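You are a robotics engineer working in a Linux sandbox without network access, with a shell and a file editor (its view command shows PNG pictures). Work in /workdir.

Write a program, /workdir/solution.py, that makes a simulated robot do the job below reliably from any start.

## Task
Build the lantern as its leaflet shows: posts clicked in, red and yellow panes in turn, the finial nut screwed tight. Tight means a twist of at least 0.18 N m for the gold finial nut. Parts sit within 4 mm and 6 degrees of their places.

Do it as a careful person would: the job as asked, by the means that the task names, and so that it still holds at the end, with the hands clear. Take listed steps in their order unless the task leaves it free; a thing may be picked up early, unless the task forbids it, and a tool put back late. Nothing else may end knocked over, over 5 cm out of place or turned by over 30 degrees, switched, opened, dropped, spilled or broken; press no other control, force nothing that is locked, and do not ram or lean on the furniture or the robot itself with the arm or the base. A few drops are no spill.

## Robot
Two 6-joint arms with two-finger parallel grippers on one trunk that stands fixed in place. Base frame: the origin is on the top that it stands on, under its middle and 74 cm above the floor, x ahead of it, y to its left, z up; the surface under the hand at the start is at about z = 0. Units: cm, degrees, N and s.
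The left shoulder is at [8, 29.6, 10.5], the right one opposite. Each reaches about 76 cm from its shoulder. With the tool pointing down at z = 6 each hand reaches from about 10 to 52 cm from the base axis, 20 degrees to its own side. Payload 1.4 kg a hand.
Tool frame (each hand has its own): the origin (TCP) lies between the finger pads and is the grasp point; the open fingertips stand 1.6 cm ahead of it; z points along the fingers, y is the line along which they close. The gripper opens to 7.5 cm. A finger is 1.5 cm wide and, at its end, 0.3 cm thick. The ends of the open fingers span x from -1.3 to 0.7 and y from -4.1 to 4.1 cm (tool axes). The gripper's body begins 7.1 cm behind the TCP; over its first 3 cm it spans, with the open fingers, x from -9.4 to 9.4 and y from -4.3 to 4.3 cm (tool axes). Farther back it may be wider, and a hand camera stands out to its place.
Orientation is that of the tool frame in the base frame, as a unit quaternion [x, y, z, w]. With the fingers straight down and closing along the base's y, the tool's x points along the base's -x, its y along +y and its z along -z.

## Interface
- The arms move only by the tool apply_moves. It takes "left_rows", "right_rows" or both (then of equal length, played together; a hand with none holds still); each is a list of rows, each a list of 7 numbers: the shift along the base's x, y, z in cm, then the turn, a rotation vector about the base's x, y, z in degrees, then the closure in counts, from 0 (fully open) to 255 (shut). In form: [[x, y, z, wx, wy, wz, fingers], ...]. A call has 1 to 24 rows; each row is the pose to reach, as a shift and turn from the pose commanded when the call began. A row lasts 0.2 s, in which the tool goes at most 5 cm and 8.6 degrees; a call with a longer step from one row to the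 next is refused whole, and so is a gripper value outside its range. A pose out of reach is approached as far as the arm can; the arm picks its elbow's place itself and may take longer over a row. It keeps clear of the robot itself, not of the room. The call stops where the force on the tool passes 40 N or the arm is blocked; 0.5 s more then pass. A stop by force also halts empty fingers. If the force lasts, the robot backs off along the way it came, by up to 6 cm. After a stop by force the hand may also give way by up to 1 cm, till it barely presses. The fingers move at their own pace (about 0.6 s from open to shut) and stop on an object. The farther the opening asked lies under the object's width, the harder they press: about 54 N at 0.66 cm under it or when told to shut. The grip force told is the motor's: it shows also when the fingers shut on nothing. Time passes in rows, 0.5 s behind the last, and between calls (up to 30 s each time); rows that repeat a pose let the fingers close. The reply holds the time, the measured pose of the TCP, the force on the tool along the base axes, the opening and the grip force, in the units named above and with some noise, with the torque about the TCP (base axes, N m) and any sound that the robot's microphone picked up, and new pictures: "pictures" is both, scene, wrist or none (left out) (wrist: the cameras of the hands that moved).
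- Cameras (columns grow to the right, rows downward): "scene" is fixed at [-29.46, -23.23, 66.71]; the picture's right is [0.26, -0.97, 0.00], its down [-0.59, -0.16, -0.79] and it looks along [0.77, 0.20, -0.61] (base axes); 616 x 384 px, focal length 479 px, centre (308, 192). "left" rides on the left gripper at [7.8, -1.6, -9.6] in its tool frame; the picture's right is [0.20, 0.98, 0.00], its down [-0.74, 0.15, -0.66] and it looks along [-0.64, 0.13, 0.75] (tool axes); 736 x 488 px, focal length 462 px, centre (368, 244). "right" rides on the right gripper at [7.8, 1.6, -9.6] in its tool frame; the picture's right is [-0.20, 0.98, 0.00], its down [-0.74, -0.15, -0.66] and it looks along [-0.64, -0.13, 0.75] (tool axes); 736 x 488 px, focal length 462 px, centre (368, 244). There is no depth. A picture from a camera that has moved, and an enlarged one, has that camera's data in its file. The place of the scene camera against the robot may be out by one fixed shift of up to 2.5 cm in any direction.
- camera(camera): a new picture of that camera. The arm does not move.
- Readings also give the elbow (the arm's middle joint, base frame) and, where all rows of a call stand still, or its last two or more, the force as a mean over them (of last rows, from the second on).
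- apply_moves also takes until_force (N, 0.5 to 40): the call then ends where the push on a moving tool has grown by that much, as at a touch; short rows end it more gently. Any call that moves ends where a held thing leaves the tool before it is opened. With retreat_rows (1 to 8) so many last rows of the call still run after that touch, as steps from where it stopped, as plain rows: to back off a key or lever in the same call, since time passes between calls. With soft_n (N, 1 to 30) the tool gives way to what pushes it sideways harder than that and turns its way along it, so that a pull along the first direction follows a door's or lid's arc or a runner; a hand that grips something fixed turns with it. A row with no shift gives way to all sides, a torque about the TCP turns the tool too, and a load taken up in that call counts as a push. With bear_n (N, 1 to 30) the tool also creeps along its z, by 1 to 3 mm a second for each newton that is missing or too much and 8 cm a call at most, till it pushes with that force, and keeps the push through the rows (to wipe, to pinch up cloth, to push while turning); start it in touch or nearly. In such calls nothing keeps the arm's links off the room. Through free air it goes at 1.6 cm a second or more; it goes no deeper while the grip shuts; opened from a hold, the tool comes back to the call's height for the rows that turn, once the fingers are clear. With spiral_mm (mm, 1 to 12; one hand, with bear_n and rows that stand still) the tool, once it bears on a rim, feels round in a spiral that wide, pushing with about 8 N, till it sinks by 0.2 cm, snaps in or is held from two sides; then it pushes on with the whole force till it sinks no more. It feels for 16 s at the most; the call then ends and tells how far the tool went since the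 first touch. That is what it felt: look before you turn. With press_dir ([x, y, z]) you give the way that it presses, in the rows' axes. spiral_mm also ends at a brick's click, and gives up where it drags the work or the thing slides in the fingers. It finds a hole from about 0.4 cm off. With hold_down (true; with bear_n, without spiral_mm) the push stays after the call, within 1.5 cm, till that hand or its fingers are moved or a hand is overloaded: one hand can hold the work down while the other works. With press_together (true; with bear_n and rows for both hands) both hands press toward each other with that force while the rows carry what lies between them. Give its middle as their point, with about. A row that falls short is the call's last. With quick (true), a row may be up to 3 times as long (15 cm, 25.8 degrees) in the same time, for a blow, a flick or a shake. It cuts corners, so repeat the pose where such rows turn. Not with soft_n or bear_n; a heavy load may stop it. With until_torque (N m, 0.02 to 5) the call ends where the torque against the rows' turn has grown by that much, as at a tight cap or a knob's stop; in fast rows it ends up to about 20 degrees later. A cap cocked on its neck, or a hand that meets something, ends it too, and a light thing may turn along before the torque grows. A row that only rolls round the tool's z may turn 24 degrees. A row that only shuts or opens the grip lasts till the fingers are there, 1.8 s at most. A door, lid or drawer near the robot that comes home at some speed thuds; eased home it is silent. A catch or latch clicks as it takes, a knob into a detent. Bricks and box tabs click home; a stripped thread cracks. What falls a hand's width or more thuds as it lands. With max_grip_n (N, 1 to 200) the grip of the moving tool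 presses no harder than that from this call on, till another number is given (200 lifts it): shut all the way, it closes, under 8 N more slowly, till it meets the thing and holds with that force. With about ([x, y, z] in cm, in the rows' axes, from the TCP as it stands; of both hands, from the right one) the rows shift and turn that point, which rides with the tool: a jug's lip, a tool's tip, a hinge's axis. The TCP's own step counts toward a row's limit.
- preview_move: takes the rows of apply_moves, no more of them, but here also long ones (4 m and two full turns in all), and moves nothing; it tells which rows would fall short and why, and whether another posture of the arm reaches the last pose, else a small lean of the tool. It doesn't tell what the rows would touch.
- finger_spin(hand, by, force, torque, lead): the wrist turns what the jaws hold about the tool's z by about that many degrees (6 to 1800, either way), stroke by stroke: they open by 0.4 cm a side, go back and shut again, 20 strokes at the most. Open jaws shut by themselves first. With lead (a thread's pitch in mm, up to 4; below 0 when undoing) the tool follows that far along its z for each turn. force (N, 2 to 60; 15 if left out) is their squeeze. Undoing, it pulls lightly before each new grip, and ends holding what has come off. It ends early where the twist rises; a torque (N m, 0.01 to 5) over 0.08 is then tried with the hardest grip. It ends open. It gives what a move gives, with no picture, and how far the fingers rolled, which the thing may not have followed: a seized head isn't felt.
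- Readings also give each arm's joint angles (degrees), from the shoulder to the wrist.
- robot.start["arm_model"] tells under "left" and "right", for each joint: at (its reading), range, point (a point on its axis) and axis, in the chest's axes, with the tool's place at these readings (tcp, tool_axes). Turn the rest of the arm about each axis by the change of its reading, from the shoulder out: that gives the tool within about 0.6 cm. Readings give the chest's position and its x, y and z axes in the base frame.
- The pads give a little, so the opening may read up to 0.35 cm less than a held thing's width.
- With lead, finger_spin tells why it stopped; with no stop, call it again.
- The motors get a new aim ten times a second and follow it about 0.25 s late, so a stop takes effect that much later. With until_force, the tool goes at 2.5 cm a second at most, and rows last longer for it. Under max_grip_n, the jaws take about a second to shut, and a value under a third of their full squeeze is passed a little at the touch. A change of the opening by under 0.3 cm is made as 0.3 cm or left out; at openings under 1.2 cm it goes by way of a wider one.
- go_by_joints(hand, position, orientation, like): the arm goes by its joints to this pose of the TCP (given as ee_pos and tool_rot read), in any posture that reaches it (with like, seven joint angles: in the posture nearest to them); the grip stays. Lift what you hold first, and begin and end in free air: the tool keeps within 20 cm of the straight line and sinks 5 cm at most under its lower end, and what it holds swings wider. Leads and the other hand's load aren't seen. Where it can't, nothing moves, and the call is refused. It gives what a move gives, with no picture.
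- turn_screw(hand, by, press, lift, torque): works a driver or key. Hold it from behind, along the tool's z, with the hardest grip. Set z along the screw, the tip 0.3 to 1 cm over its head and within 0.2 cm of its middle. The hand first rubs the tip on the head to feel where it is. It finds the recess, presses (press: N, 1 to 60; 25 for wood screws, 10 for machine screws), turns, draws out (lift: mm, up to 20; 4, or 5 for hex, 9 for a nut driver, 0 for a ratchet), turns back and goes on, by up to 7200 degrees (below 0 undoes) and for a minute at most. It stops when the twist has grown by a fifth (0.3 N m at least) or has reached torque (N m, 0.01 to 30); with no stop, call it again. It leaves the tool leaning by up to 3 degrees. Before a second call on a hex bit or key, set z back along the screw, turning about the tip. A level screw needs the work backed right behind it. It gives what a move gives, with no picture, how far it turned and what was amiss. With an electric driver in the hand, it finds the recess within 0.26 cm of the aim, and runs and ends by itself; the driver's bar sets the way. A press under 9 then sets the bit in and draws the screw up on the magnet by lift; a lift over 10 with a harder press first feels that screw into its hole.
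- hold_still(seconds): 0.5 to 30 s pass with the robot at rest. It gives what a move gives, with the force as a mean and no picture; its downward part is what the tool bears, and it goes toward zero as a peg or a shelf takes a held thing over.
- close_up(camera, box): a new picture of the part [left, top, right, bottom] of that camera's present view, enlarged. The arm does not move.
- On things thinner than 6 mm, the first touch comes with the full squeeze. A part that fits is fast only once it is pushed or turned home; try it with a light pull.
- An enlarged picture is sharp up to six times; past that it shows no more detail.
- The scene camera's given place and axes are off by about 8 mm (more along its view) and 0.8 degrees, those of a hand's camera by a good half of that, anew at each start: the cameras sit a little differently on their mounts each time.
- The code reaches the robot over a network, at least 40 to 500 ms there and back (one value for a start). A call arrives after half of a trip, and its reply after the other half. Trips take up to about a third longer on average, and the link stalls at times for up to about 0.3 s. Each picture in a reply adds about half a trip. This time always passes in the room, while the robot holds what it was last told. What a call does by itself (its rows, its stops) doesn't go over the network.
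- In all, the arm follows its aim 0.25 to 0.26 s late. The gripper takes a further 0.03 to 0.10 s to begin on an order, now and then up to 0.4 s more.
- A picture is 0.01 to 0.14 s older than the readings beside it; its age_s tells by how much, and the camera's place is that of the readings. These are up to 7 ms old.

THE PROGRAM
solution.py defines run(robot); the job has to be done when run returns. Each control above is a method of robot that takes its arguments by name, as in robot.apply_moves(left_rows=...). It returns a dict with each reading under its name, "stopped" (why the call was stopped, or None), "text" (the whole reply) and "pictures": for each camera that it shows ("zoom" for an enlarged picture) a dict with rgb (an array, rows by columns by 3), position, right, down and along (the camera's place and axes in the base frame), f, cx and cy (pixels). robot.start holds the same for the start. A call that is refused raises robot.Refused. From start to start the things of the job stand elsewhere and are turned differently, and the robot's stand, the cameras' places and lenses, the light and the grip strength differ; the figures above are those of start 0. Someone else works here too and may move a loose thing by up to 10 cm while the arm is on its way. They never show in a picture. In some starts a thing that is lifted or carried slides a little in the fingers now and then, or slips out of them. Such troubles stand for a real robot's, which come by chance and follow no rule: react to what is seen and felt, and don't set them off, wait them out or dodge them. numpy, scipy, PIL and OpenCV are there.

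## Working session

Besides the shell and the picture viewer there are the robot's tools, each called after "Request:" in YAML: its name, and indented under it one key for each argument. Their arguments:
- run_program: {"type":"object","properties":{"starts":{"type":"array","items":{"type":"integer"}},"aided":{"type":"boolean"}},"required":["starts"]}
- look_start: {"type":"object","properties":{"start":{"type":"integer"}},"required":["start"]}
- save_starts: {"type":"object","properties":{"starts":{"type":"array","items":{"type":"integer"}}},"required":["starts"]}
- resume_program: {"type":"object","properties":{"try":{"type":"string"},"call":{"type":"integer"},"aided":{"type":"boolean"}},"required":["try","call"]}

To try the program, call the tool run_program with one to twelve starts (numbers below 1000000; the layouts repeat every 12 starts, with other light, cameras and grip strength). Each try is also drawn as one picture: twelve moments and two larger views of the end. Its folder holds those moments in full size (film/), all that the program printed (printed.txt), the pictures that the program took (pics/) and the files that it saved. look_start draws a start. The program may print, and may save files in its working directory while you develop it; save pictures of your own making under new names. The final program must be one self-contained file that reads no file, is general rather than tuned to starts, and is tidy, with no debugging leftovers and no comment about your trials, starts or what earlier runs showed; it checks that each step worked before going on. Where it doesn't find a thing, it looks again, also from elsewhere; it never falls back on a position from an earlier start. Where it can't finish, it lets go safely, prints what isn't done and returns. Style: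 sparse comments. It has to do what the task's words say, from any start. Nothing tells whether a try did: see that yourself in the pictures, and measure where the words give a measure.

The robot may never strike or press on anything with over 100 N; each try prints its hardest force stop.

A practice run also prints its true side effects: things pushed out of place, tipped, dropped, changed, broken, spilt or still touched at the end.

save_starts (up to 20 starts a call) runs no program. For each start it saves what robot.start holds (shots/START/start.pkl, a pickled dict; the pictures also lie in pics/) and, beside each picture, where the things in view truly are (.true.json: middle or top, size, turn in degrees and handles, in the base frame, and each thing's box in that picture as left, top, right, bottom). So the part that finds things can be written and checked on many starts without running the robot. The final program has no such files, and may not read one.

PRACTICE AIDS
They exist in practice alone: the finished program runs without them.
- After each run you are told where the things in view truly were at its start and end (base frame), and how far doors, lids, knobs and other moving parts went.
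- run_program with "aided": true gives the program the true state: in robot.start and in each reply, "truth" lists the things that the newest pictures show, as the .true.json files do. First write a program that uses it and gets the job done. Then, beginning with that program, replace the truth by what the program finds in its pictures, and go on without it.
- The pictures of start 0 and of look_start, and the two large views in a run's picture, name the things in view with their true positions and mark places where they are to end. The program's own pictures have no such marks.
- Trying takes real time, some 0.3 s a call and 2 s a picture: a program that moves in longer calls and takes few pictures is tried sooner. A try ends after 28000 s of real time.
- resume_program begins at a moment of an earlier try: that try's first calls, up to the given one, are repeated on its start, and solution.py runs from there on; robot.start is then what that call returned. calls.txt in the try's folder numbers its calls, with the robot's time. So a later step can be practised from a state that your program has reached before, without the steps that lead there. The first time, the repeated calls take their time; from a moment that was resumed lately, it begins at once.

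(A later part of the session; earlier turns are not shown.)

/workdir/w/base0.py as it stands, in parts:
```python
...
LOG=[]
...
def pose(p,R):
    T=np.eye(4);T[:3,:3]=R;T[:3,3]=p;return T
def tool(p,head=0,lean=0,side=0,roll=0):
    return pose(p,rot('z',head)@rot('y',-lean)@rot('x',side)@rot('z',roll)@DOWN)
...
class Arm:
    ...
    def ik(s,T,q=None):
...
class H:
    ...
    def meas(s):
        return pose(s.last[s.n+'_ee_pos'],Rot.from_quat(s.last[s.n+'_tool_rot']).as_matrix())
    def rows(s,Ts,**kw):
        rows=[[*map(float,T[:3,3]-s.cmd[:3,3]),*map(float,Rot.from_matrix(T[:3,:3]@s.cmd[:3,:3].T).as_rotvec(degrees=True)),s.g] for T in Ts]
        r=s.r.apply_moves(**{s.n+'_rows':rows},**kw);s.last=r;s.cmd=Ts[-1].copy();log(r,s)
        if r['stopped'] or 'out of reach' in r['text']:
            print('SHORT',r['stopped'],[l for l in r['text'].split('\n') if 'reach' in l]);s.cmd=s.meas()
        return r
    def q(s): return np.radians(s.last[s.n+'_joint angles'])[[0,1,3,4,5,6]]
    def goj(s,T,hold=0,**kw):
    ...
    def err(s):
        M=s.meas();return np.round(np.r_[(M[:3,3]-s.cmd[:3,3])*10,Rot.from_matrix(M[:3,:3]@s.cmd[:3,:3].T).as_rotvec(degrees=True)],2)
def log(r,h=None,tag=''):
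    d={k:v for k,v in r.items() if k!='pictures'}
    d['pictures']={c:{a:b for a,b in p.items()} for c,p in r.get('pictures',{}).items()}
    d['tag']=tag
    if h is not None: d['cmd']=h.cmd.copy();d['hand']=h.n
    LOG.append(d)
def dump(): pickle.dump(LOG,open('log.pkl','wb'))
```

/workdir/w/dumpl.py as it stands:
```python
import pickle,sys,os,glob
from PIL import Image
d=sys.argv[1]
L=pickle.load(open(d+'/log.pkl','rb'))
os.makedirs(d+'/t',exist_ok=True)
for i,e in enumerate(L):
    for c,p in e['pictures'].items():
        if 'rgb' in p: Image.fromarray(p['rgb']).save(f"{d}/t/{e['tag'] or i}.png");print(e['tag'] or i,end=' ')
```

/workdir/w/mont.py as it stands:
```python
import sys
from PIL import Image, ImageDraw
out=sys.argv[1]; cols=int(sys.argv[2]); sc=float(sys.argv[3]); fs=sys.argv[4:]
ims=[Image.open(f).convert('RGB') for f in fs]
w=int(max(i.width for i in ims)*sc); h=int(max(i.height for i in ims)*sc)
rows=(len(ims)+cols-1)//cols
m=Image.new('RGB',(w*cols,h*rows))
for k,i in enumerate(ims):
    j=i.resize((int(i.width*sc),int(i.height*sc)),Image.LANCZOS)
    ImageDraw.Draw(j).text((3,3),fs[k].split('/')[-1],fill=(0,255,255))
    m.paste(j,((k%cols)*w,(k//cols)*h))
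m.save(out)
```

Request:
run_program:
  starts: [4]
  aided: true

```text
start 4: the program ran to its end; ended at 68 s after 46 calls; force stops 0; side effects: none; picture: runs/005_start4/film.png
truly, at the start (base frame, cm): lantern base middle [23.4, -10.6, 7.2], turned 94.0 degrees; red lantern pane middle [29.9, -33.0, 5.1], turned -89.0 degrees; yellow lantern pane middle [30.0, -41.6, 5.1], turned -89.0 degrees; red lantern pane middle [37.5, -41.5, 5.1], turned -89.0 degrees; yellow lantern pane middle [37.4, -32.9, 5.1], turned -89.0 degrees; red lantern pane middle [44.9, -32.8, 5.1], turned -89.0 degrees; yellow lantern pane middle [45.0, -41.4, 5.1], turned -89.0 degrees; ring light middle [49.8, 14.5, 2.2], turned -154.0 degrees; lantern roof middle [47.8, -15.4, 1.9], turned -100.0 degrees; lantern post middle [26.4, 20.6, 5.3], turned -91.0 degrees; lantern post middle [26.3, 13.6, 5.3], turned -91.0 degrees; lantern post middle [33.4, 20.4, 5.3], turned -91.0 degrees; lantern post middle [33.3, 13.4, 5.3], turned -91.0 degrees; lantern post middle [40.4, 20.3, 5.3], turned -91.0 degrees; lantern post middle [40.3, 13.3, 5.3], turned -91.0 degrees; gold finial nut middle [44.3, 2.8, 1.3], turned 176.0 degrees
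truly, at the end (base frame, cm): lantern base middle [23.4, -10.6, 7.2], turned 94.0 degrees; red lantern pane middle [29.9, -33.0, 5.1], turned -89.0 degrees; yellow lantern pane middle [30.0, -41.6, 5.1], turned -89.0 degrees; red lantern pane middle [37.5, -41.5, 5.1], turned -89.0 degrees; yellow lantern pane middle [37.4, -32.9, 5.1], turned -89.0 degrees; red lantern pane middle [44.9, -32.8, 5.1], turned -89.0 degrees; yellow lantern pane middle [45.0, -41.4, 5.1], turned -89.0 degrees; ring light middle [49.8, 14.5, 2.2], turned -154.0 degrees; lantern roof middle [47.8, -15.4, 1.9], turned -100.0 degrees; lantern post middle [26.4, 20.6, 5.3], turned -91.0 degrees; lantern post middle [26.3, 13.6, 5.3], turned -91.0 degrees; lantern post middle [33.4, 20.4, 5.3], turned -91.0 degrees; lantern post middle [33.3, 13.4, 5.3], turned -91.0 degrees; gold finial nut middle [44.3, 2.8, 1.3], turned 176.0 degrees; post holder middle [33.3, 16.9, 1.0], turned -91.0 degrees; fork carton middle [31.0, 29.4, 2.8], turned -90.0 degrees
ACH [ 51. -11.  93.  90. 129. -70.] 0.000484361274077718
right [ 36. -30.  24.] [-0.3  -1.2  -1.3  -0.57  0.29  0.46] [0.0, -2.0, 0.0, 80.9, 76.5, 90.3, -0.6] [0.0, -0.2, 0.3] 8.9 13.7
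left [40. 20. 36.] [ 0.91 -0.28  0.07 -0.75  0.31  0.03] [40.6, 2.6, 0.0, 68.5, 78.2, 133.4, -83.0] [-2.0, 4.2, -5.1] 11.2 18.1
left [36. 26. 24.] [-0.3   1.   -1.    0.5   0.29 -0.12] [8.5, -1.3, 0.0, 79.9, 76.9, 94.0, 7.5] [3.4, -0.6, 3.2] 14.0 22.8
right [ 25. -16.  24.] [-0.4   1.1   0.8   0.16 -0.15 -0.22] [36.4, -10.7, 0.0, 86.8, 83.7, 88.8, -3.1] [1.4, 1.4, 3.2] 15.2 24.7
right [ 21. -19.  16.] [-0.4  -0.8  -1.    0.18  0.07 -0.45] [38.2, -10.9, 0.0, 106.3, 82.5, 89.4, -11.2] [0.2, -0.1, 2.0] 16.7 26.5
right [ 22. -16.  17.] [-1.24  0.06  0.51 -0.16  0.29 -0.33] [51.8, -14.8, 0.0, 106.9, 80.3, 90.2, -57.9] [1.6, 1.9, 2.1] 19.5 29.7
right [ 26. -19.  17.] [ 0.34 -0.12 -0.98 -0.26  0.06  0.48] [20.9, -8.2, 0.0, 101.8, 78.9, 88.2, 35.6] [-3.0, 0.3, -3.1] 23.3 34.7
right [ 36. -30.  24.] [-1.1   0.2  -1.4   0.25  0.18 -0.06] [-0.2, -2.3, 0.0, 81.2, 76.4, 89.7, 0.1] [-2.6, 0.2, -2.5] 25.0 37.0
right [ 44. -14.  16.] [-1.7  -1.8  -2.9  -0.26  0.13 -0.4 ] [22.7, 22.9, 0.0, 69.4, 67.9, 89.5, -1.9] [-5.0, -2.4, -3.4] 26.1 39.1
right [ 36. -30.  24.] [ 3.3   0.8  -0.9  -0.07 -0.18  0.34] [0.2, -1.8, 0.0, 80.6, 75.9, 90.1, -0.2] [2.8, 0.8, 3.3] 28.0 41.6
right [ 38. -36.  16.] [-1.29 -0.7   0.39  0.28 -0.05 -0.22] [-3.5, 8.2, 0.0, 87.7, 76.1, 90.6, -63.3] [-1.4, 1.6, 1.0] 29.4 44.2
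right [ 36. -30.  24.] [ 0.6   1.11 -2.02 -0.16  0.19  0.19] [0.3, -2.0, 0.0, 80.9, 76.3, 90.1, 0.0] [1.0, -1.2, 0.3] 31.5 47.0
left [38. 17. 15.] [-1.79 -0.2   1.71  0.06 -0.27  0.27] [22.2, 18.5, 0.0, 76.0, 77.3, 90.5, 2.3] [-0.8, 0.1, 1.3] 32.5 48.5
left [45.  3. 14.] [-1.19 -0.5  -1.1   0.15  0.31  0.18] [34.8, 27.7, 0.0, 69.1, 53.5, 89.9, 0.1] [-5.8, 4.3, -3.6] 34.1 50.6
left [50. 14. 14.] [ 0.21 -2.3   0.51 -0.09 -0.32 -0.06] [20.2, 31.6, 0.0, 61.5, 61.6, 90.0, 0.1] [-1.4, 0.0, 0.3] 36.3 52.8
left [36. 26. 24.] [ 0.1   0.5  -0.2  -0.12 -0.4  -0.5 ] [8.3, -1.9, 0.0, 80.6, 76.1, 93.3, 7.1] [3.9, -1.1, 2.7] 38.9 55.6
right [ 32. -14.  22.] [ 2.41 -0.18 -1.6  -0.1  -0.43  0.06] [27.2, 0.8, 0.0, 82.5, 76.5, 89.3, 27.2] [-0.2, -0.5, 0.7] 39.9 57.3
left [30. 12. 26.] [-1.1   0.1  -2.4   0.46  0.54  0.64] [23.2, -16.5, 0.0, 97.2, 60.5, 56.6, -34.0] [0.1, 0.4, -0.7] 41.6 60.3
right [ 32. -14.  22.] [-1.3   0.6  -1.   -0.05  0.24 -0.15] [40.0, -2.0, 0.0, 86.3, 76.3, 93.3, -50.4] [0.1, 0.9, 0.5] 44.3 63.9
```

```bash
cd /workdir; D=runs/005_start4; head -8 $D/printed.txt; python3 w/dumpl.py $D; cd $D/t; python3 /workdir/w/mont.py /workdir/w/a.png 3 0.85 sr1.png sr2.png sl1.png b0.png b1.png b1z.png b2.png b2z.png b3.png;  python3 /workdir/w/mont.py /workdir/w/b.png 3 0.85 roof.png panes.png posts.png nut.png nutz.png ringz.png hand1.png hand2.png shut.png
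```

```text
right [ 38. -30.  22.] [-1.8   0.1  -1.    0.14  0.51 -0.09] [0.0, 0.5, 0.0, 83.1, 72.0, 89.9, 0.0] [4.7, 0.6, 3.1] 0.8 1.4
left [38. 28. 22.] [-0.2   0.4  -1.6   0.05  0.63 -0.22] [3.8, 0.9, 0.0, 82.9, 71.9, 91.5, 3.3] [3.2, -0.3, 1.7] 1.6 3.0
right [ 40. -36.  36.] [-1.71 -0.92 -0.55  0.32 -0.15 -0.18] [15.0, -0.8, 0.0, 72.7, 77.0, 133.6, -83.8] [-3.6, -2.4, -3.9] 3.5 6.7
right [ 40. -20.  36.] [-0.59 -1.99 -0.6   0.11  0.23  0.19] [40.6, 1.9, 0.0, 69.8, 77.8, 133.8, -83.7] [-0.5, -1.1, -1.9] 5.2 8.8
UNREACH [ 51. -11.  93.  90. 129. -70.] 0.000484361274077718
right [ 36. -30.  24.] [-0.3  -1.2  -1.3  -0.57  0.29  0.46] [0.0, -2.0, 0.0, 80.9, 76.5, 90.3, -0.6] [0.0, -0.2, 0.3] 8.9 13.7
left [40. 20. 36.] [ 0.91 -0.28  0.07 -0.75  0.31  0.03] [40.6, 2.6, 0.0, 68.5, 78.2, 133.4, -83.0] [-2.0, 4.2, -5.1] 11.2 18.1
left [36. 26. 24.] [-0.3   1.   -1.    0.5   0.29 -0.12] [8.5, -1.3, 0.0, 79.9, 76.9, 94.0, 7.5] [3.4, -0.6, 3.2] 14.0 22.8
sr1 sr2 sr3 sl1 b0 b1 b1z b2 b2z b3 roof panes posts nut nutz ring ringz hand1 hand2 hand3 shut scene 
```

View /workdir/w/a.png

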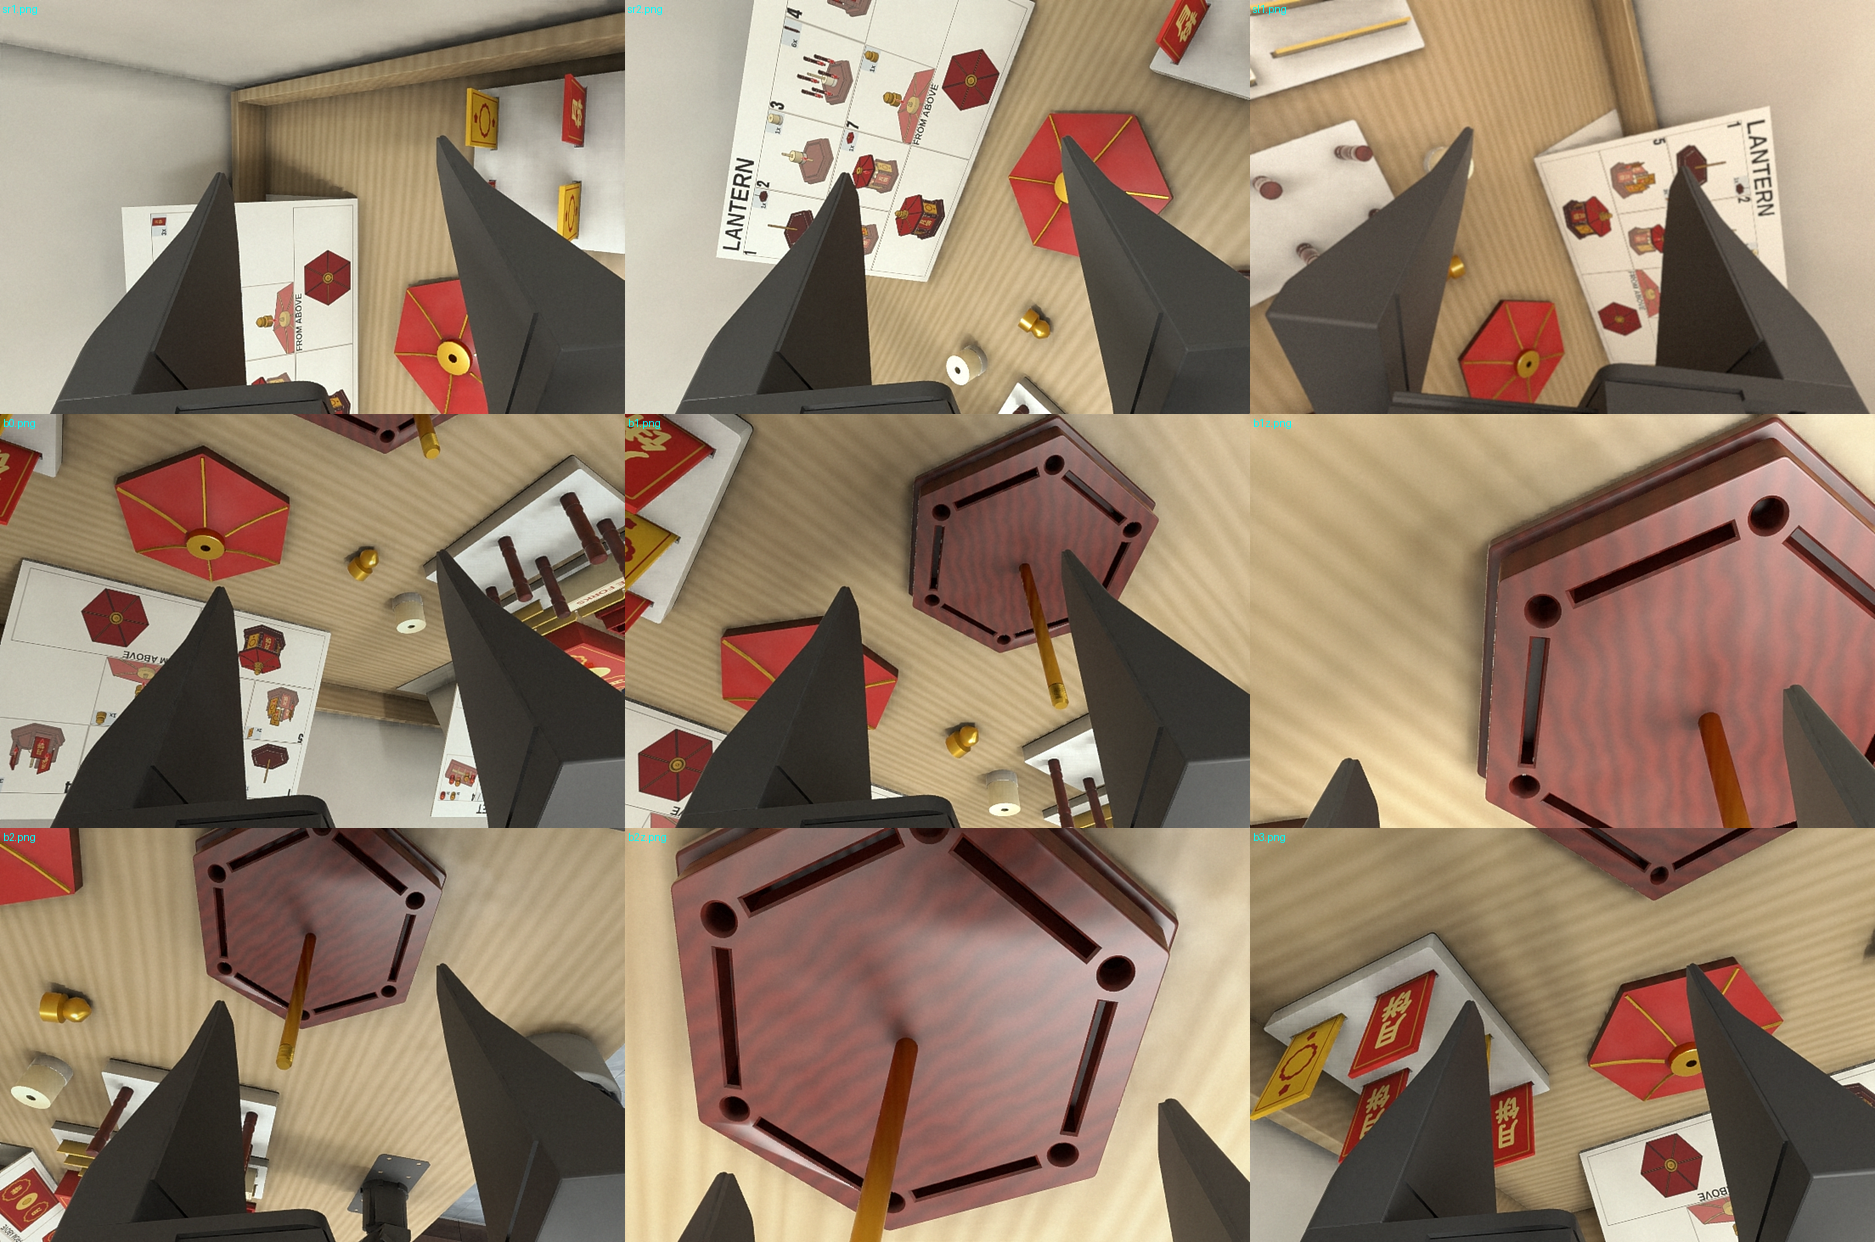

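View /workdir/w/b.png

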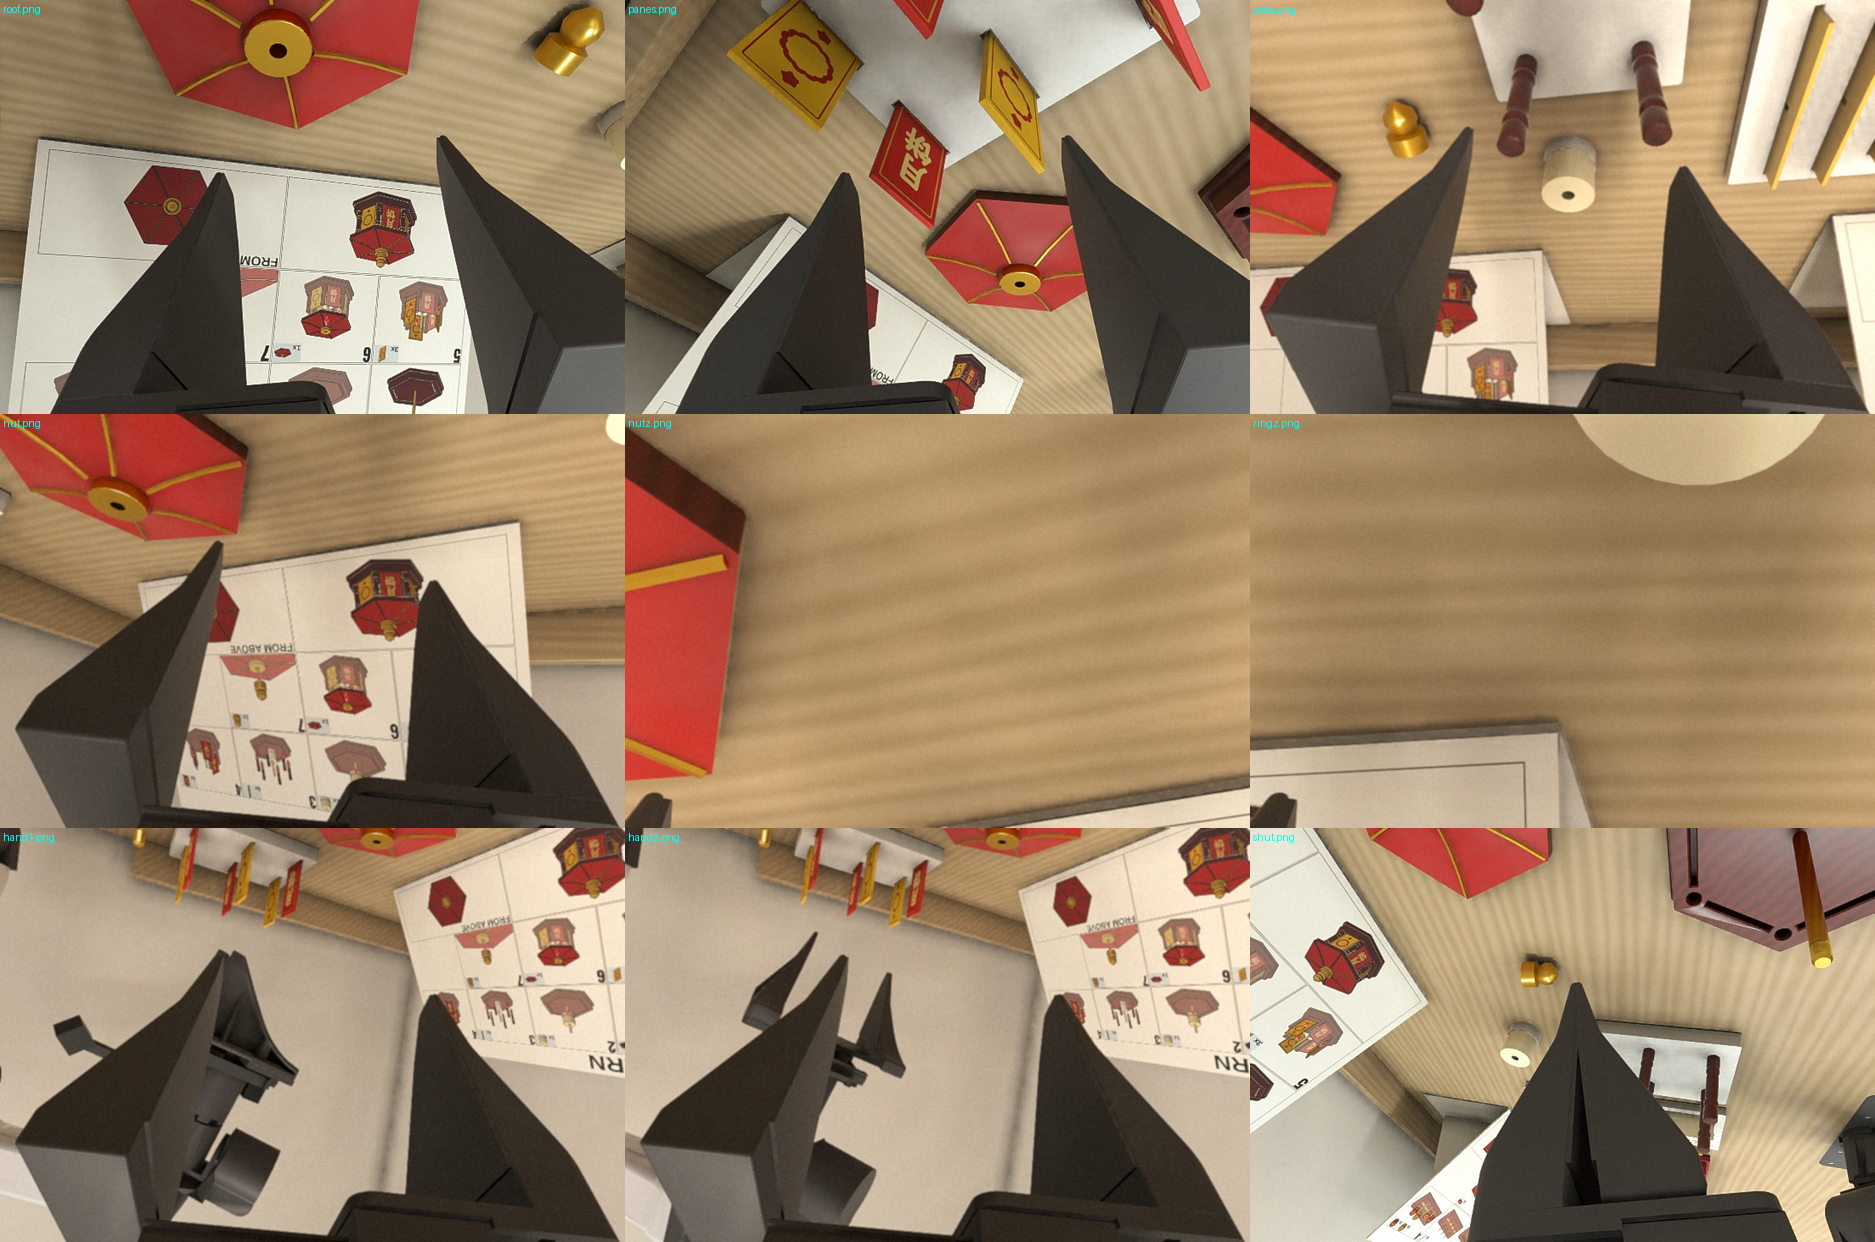

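```bash
cd /workdir; cat w/base0.py > solution.py; cat >> solution.py <<'E'
def run(robot):
    L=H(robot,'left');R=H(robot,'right')
    sc=robot.start['pictures']['scene']
    def pic(h,tag,box=None,cam=None):
        r=robot.camera(camera=cam or h.n) if box is None else robot.close_up(camera=cam or h.n,box=box)
        log(r,h,tag);LOG[-1]['meas']=h.meas();LOG[-1]['q']=h.q();LOG[-1]['w']=h.last[h.n+'_width']
    def zoom(h,tag,p,half):
        d=p-sc['position'];z=d@sc['along'];u=sc['cx']+sc['f']*d@sc['right']/z;v=sc['cy']+sc['f']*d@sc['down']/z;s=half*sc['f']/z
        pic(h,tag,[int(u-s*1.6),int(v-s),int(u+s*1.6),int(v+s)],'scene')
    def go(h,T,**k):
        r=h.goj(T,**k)
        if r: print(h.n,np.round(T[:3,3],1),h.err(),r[h.n+'_joint angles'])
        return r
    try:
        go(R,tool([38,-30,22],lean=25))
        go(L,tool([38,30,22],lean=25));go(L,tool([25,48,22],head=45,lean=25))
        p=np.array([40,-4,24.])
        v=sc['position']-p;v/=np.linalg.norm(v)
        for name,ax,sg in (('y+',1,1),('y-',1,-1),('x+',0,1),('x-',0,-1),('z+',2,1)):
            best=None
            for a in range(0,360,10):
                e=np.cross(v,[0,0,1]);e/=np.linalg.norm(e);e=Rot.from_rotvec(v*np.radians(a)).apply(e)
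                M=np.zeros((3,3));M[:,ax]=v*sg;M[:,(ax+1)%3]=e;M[:,(ax+2)%3]=np.cross(v*sg,e)
                T=pose(p,M);q,er=R.arm.ik(T)
                m=min((q-R.arm.rng[:,0]).min(),(R.arm.rng[:,1]-q).min())
                if er<.05 and m>.05 and M[2,2]<0.1 and (best is None or M[2,2]<best[0]): best=(M[2,2],T)
            if best is None: print(name,'none');continue
            T=best[1]
            if not go(R,T): continue
            zoom(R,name,T[:3,3]-12*T[:3,2]-2*T[:3,0],16)
            zoom(R,name+'f',T[:3,3]-4*T[:3,2]-1*T[:3,0],8)
            if name[0]=='x':
                R.g=255;R.rows([R.cmd]*4);zoom(R,name+'s',T[:3,3]-4*T[:3,2]-1*T[:3,0],8);R.g=0;R.rows([R.cmd]*4)
            go(R,tool([38,-12,26],head=30,lean=30))
        go(R,tool([14,-12,14],head=70,lean=3))
        for g in (0,50,100,150,200,230,255):
            R.g=g;R.rows([R.cmd]*4);pic(R,f'g{g}');print(g,R.last['right_width'],R.last['right_finger_force'])
    finally: dump()
E
```

```text
(no output)
```

```bash
cd /workdir; sed -i 's/go(R,tool(\[14,-12,14\],head=70,lean=3))/go(R,tool([30,-40,34],head=-30,lean=55))/' solution.py
```

```text
(no output)
```

Request:
run_program:
  starts: [4]

```text
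start 4: the program crashed; ended at 8 s after 5 calls; force stops 0; side effects: none; picture: runs/006_start4/film.png
truly, at the start (base frame, cm): lantern base middle [23.4, -10.6, 7.2], turned 94.0 degrees; red lantern pane middle [29.9, -33.0, 5.1], turned -89.0 degrees; yellow lantern pane middle [30.0, -41.6, 5.1], turned -89.0 degrees; red lantern pane middle [37.5, -41.5, 5.1], turned -89.0 degrees; yellow lantern pane middle [37.4, -32.9, 5.1], turned -89.0 degrees; red lantern pane middle [44.9, -32.8, 5.1], turned -89.0 degrees; yellow lantern pane middle [45.0, -41.4, 5.1], turned -89.0 degrees; ring light middle [49.8, 14.5, 2.2], turned -154.0 degrees; lantern roof middle [47.8, -15.4, 1.9], turned -100.0 degrees; lantern post middle [26.4, 20.6, 5.3], turned -91.0 degrees; lantern post middle [26.3, 13.6, 5.3], turned -91.0 degrees; lantern post middle [33.4, 20.4, 5.3], turned -91.0 degrees; lantern post middle [33.3, 13.4, 5.3], turned -91.0 degrees; lantern post middle [40.4, 20.3, 5.3], turned -91.0 degrees; lantern post middle [40.3, 13.3, 5.3], turned -91.0 degrees; gold finial nut middle [44.3, 2.8, 1.3], turned 176.0 degrees
truly, at the end (base frame, cm): lantern base middle [23.4, -10.6, 7.2], turned 94.0 degrees; red lantern pane middle [29.9, -33.0, 5.1], turned -89.0 degrees; yellow lantern pane middle [30.0, -41.6, 5.1], turned -89.0 degrees; red lantern pane middle [37.5, -41.5, 5.1], turned -89.0 degrees; yellow lantern pane middle [37.4, -32.9, 5.1], turned -89.0 degrees; red lantern pane middle [44.9, -32.8, 5.1], turned -89.0 degrees; yellow lantern pane middle [45.0, -41.4, 5.1], turned -89.0 degrees; ring light middle [49.8, 14.5, 2.2], turned -154.0 degrees; lantern roof middle [47.8, -15.4, 1.9], turned -100.0 degrees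; lantern post middle [33.3, 13.4, 5.3], turned -91.0 degrees; lantern post middle [40.4, 20.3, 5.3], turned -91.0 degrees; lantern post middle [40.3, 13.3, 5.3], turned -91.0 degrees; gold finial nut middle [44.3, 2.8, 1.3], turned 176.0 degrees; long red box middle [31.5, 58.4, 1.7], turned -90.0 degrees; short gold divider middle [31.0, 33.4, 1.8], turned 0.0 degrees; long gold divider middle [38.5, 36.9, 1.8], turned 0.0 degrees
right [ 38. -30.  22.] [-1.8   0.1  -1.    0.14  0.51 -0.09] [0.0, 0.5, 0.0, 83.1, 72.0, 89.9, 0.0]
left [38. 30. 22.] [-0.5  -0.1  -2.   -0.14  0.51  0.09] [0.0, 0.5, 0.0, 83.3, 71.6, 90.0, 0.1]
left [25. 48. 22.] [ 1.5  -0.9   1.6   0.27 -0.13 -0.26] [-42.8, -11.9, 0.0, 93.7, 72.9, 90.9, 1.8]
right [40. -4. 24.] [ 1.11  0.7  -0.29 -0.11 -0.14 -0.16] [21.5, 23.3, 0.0, 61.4, 67.7, 44.0, -4.8]
Traceback (most recent call last):
  File "solution.py", line 107, in run
    zoom(R,name,T[:3,3]-12*T[:3,2]-2*T[:3,0],16)
    ~~~~^^^^^^^^^^^^^^^^^^^^^^^^^^^^^^^^^^^^^^^^
  File "solution.py", line 86, in zoom
    pic(h,tag,[int(u-s*1.6),int(v-s),int(u+s*1.6),int(v+s)],'scene')
    ~~~^^^^^^^^^^^^^^^^^^^^^^^^^^^^^^^^^^^^^^^^^^^^^^^^^^^^^^^^^^^^^
  File "solution.py", line 82, in pic
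    r=robot.camera(camera=cam or h.n) if box is None else robot.close_up(camera=cam or h.n,box=box)
                                                          ~~~~~~~~~~~~~~^^^^^^^^^^^^^^^^^^^^^^^^^^^
Refused: -47 is not a number from 0 to 384
```

```bash
cd /workdir; sed -i 's/\[int(u-s\*1.6),int(v-s),int(u+s\*1.6),int(v+s)\]/[max(0,int(u-s*1.6)),max(0,int(v-s)),min(616,int(u+s*1.6)),min(384,int(v+s))]/; s/go(L,tool(\[25,48,22\],head=45,lean=25))/go(L,tool([10,58,16],head=85,lean=25))/' solution.py
```

```text
(no output)
```

Request:
run_program:
  starts: [2]

```text
start 2: the program ran to its end; ended at 68 s after 36 calls; force stops 0; side effects: none; picture: runs/007_start2/film.png
truly, at the start (base frame, cm): lantern base middle [20.2, -7.9, 7.2], turned -54.0 degrees; red lantern pane middle [25.9, -26.9, 5.1], turned -97.0 degrees; yellow lantern pane middle [24.8, -35.5, 5.1], turned -97.0 degrees; red lantern pane middle [32.3, -36.4, 5.1], turned -97.0 degrees; yellow lantern pane middle [33.3, -27.8, 5.1], turned -97.0 degrees; red lantern pane middle [40.8, -28.7, 5.1], turned -97.0 degrees; yellow lantern pane middle [39.7, -37.3, 5.1], turned -97.0 degrees; ring light middle [19.0, 13.1, 2.2], turned 45.0 degrees; lantern roof middle [42.7, -7.0, 1.9], turned -86.0 degrees; lantern post middle [29.5, 26.8, 5.3], turned -100.0 degrees; lantern post middle [36.4, 25.6, 5.3], turned -100.0 degrees; lantern post middle [43.3, 24.4, 5.3], turned -100.0 degrees; lantern post middle [42.1, 17.5, 5.3], turned -100.0 degrees; gold finial nut middle [4.4, 12.1, 1.3], turned -74.0 degrees; short gold divider middle [36.0, 34.9, 1.8], turned 0.0 degrees; pane holder middle [32.8, -32.1, 1.0], turned -97.0 degrees
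truly, at the end (base frame, cm): lantern base middle [20.2, -7.9, 7.2], turned -54.0 degrees; red lantern pane middle [25.9, -26.9, 5.1], turned -97.0 degrees; yellow lantern pane middle [24.8, -35.5, 5.1], turned -97.0 degrees; red lantern pane middle [32.3, -36.4, 5.1], turned -97.0 degrees; yellow lantern pane middle [33.3, -27.8, 5.1], turned -97.0 degrees; red lantern pane middle [40.8, -28.7, 5.1], turned -97.0 degrees; yellow lantern pane middle [39.7, -37.3, 5.1], turned -97.0 degrees; lantern roof middle [42.7, -7.0, 1.9], turned -86.0 degrees; lantern post middle [36.4, 25.6, 5.3], turned -100.0 degrees; lantern post middle [35.2, 18.7, 5.3], turned -100.0 degrees; lantern post middle [43.3, 24.4, 5.3], turned -100.0 degrees; lantern post middle [42.1, 17.5, 5.3], turned -100.0 degrees; gold finial nut middle [4.4, 12.1, 1.3], turned -74.0 degrees; long red box middle [21.5, 63.4, 1.7], turned -90.0 degrees; short gold divider middle [21.0, 38.4, 1.8], turned 0.0 degrees; long gold divider middle [28.5, 41.9, 1.8], turned 0.0 degrees
right [ 38. -30.  22.] [-0.1  -0.6   0.    0.05  0.63 -0.22] [-0.2, 1.0, 0.0, 82.3, 72.3, 89.9, 0.0]
left [38. 30. 22.] [-1.6   1.2  -2.9  -0.02  0.63  0.11] [-0.2, 0.3, 0.0, 83.7, 71.5, 90.0, -0.1]
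left [10. 58. 16.] [ 1.8  -2.98 -0.69 -0.56  0.14 -0.37] [-81.0, -10.8, 0.0, 107.3, 59.1, 91.5, 3.3]
right [40. -4. 24.] [ 2.61  0.8   1.31 -0.19 -0.78 -0.22] [21.3, 29.4, 0.0, 51.2, 77.0, 44.5, 0.0]
right [ 38. -12.  26.] [ 0.2  -0.6  -0.9   0.09  0.66 -0.07] [29.0, 10.4, 0.0, 63.6, 76.5, 89.3, -0.6]
y- none
right [40. -4. 24.] [-1.   -0.9   0.2  -0.65 -0.32  0.15] [16.6, 19.7, 0.0, 75.7, 67.7, 43.0, 83.1]
right [ 38. -12.  26.] [ 0.8   0.2   0.19  0.4   0.14 -0.26] [29.0, 10.2, 0.0, 63.8, 75.9, 89.3, -0.4]
right [40. -4. 24.] [-0.66 -1.18 -0.99 -0.38  0.15 -0.27] [26.1, 14.3, 0.0, 70.5, 69.0, 46.4, -83.4]
right [ 38. -12.  26.] [ 1.3   1.4   0.1   0.12 -0.15  0.64] [29.2, 10.3, 0.0, 63.8, 75.7, 89.2, -1.2]
z+ none
right [ 30. -40.  34.] [ 6.3  11.7  -2.3   0.98  0.51  5.16] [-16.7, -25.2, 0.0, 86.4, 64.9, 96.2, 5.3]
0 7.42 0.0
50 6.0 0.0
100 4.58 0.1
150 3.1 0.1
200 1.59 0.1
230 0.78 0.1
255 0.0 46.1
```

```bash
cd /workdir; cat > w/grid.py <<'E'
import pickle,numpy as np,cv2
from PIL import Image
L=pickle.load(open('runs/007_start2/log.pkl','rb'))
def proj(p,X):
    d=X-p['position'];z=d@p['along'];return np.stack([p['cx']+p['f']*(d@p['right'])/z,p['cy']+p['f']*(d@p['down'])/z],-1)
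fs=[]
for e in L:
    if e['tag'] in('y+','y+f','x+','x+f','x-','x-s'):
        p=e['pictures']['zoom'];S=1.5
        im=(255*(p['rgb']/255.)**0.6).astype(np.uint8);im=cv2.resize(im,None,fx=S,fy=S,interpolation=cv2.INTER_CUBIC);T=e['meas']
        a=0 if e['tag'][0]=='y' else 1
        st=2
        for i in range(-14,13,st):
            for k in range(-28,5,st):
                X=np.zeros(3);X[a]=i;X[2]=k
                u=proj(p,T[:3,:3]@X+T[:3,3])*S
                cv2.circle(im,tuple(int(x) for x in u),2,(255,0,0) if i==0 or k==0 else (0,255,0) if i%10 and k%10 else (0,0,255),-1)
        Image.fromarray(im).save(f"w/g_{e['tag']}.png");fs.append(e['tag'])
print(fs)
E
python3 w/grid.py; cd w; python3 mont.py a.png 2 1 g_y+.png g_y+f.png g_x+.png g_x+f.png g_x-.png g_x-s.png
```

```text
['y+', 'y+f', 'x+', 'x+f', 'x-', 'x-s']
```

View /workdir/w/a.png

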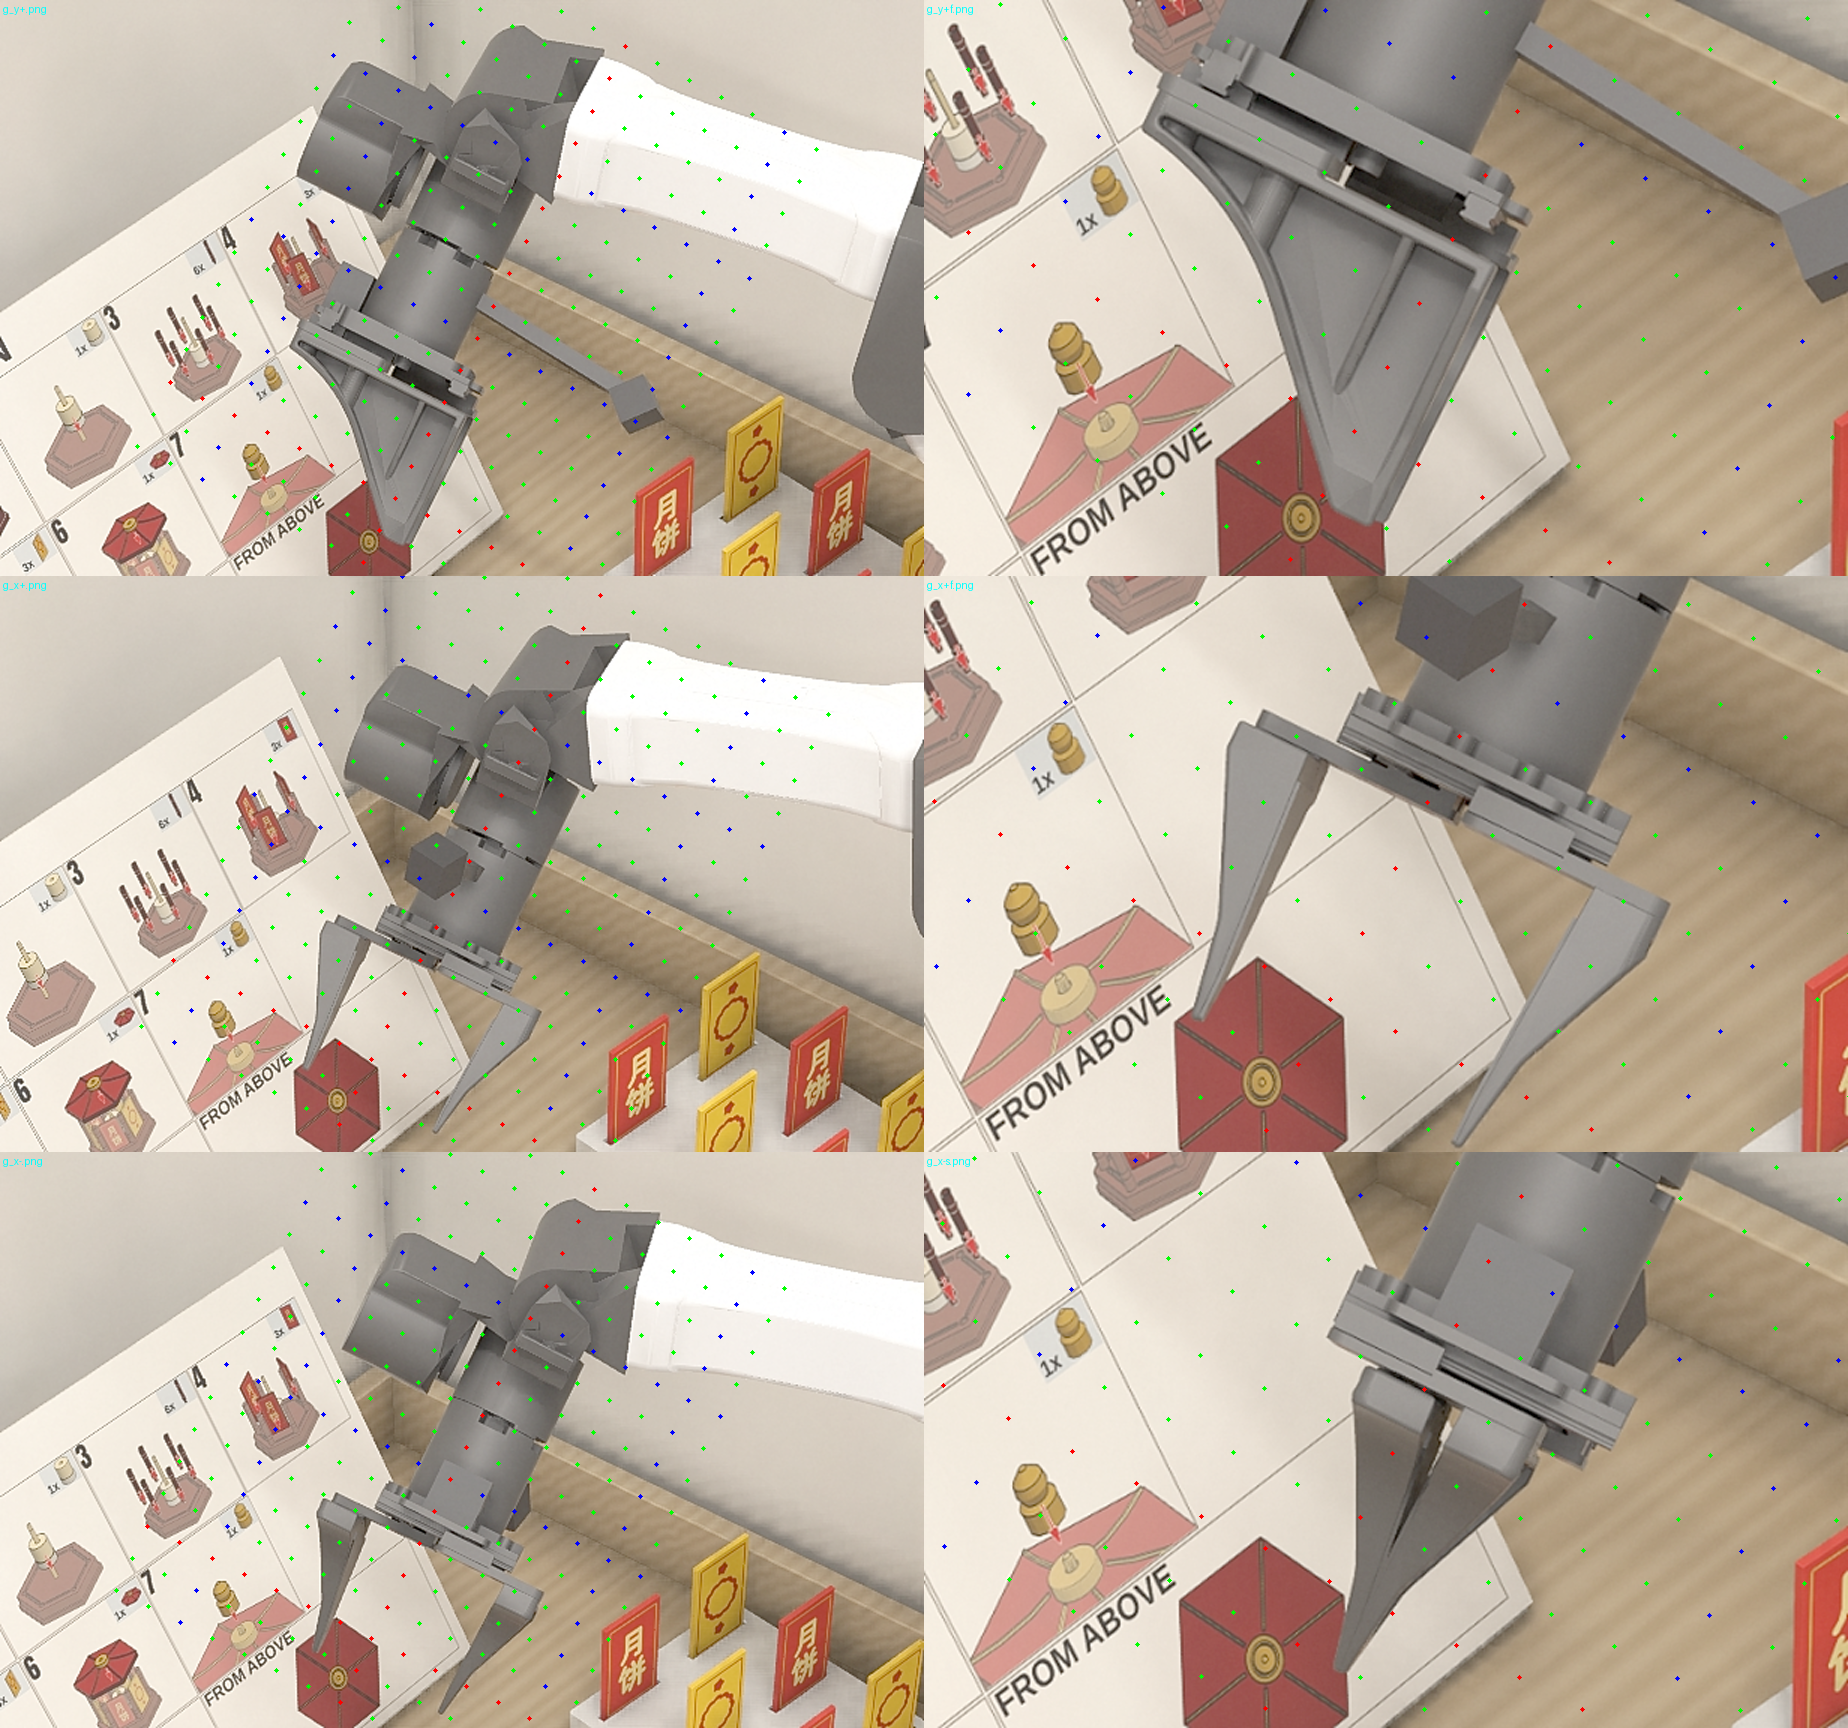

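```bash
cd /workdir
python3 w/dumpl.py runs/007_start2; cd runs/007_start2/t; python3 /workdir/w/mont.py /workdir/w/a.png 2 1.2 g0.png g100.png g200.png g255.png; cd /workdir; python3 - <<'E'
from PIL import Image
m=Image.new('RGB',(6*300,4*150))
for s in range(12):
    for k,c in enumerate(('left','right')):
        m.paste(Image.open(f'shots/{s}/pics/000_{c}.png').crop((185,110,585,310)).resize((300,150)),((s%6)*300,(s//6+2*k)*150))
m.save('w/b.png')
E
```

```text
y+ y+f x+ x+f x+s x- x-f x-s g0 g50 g100 g150 g200 g230 g255 
```

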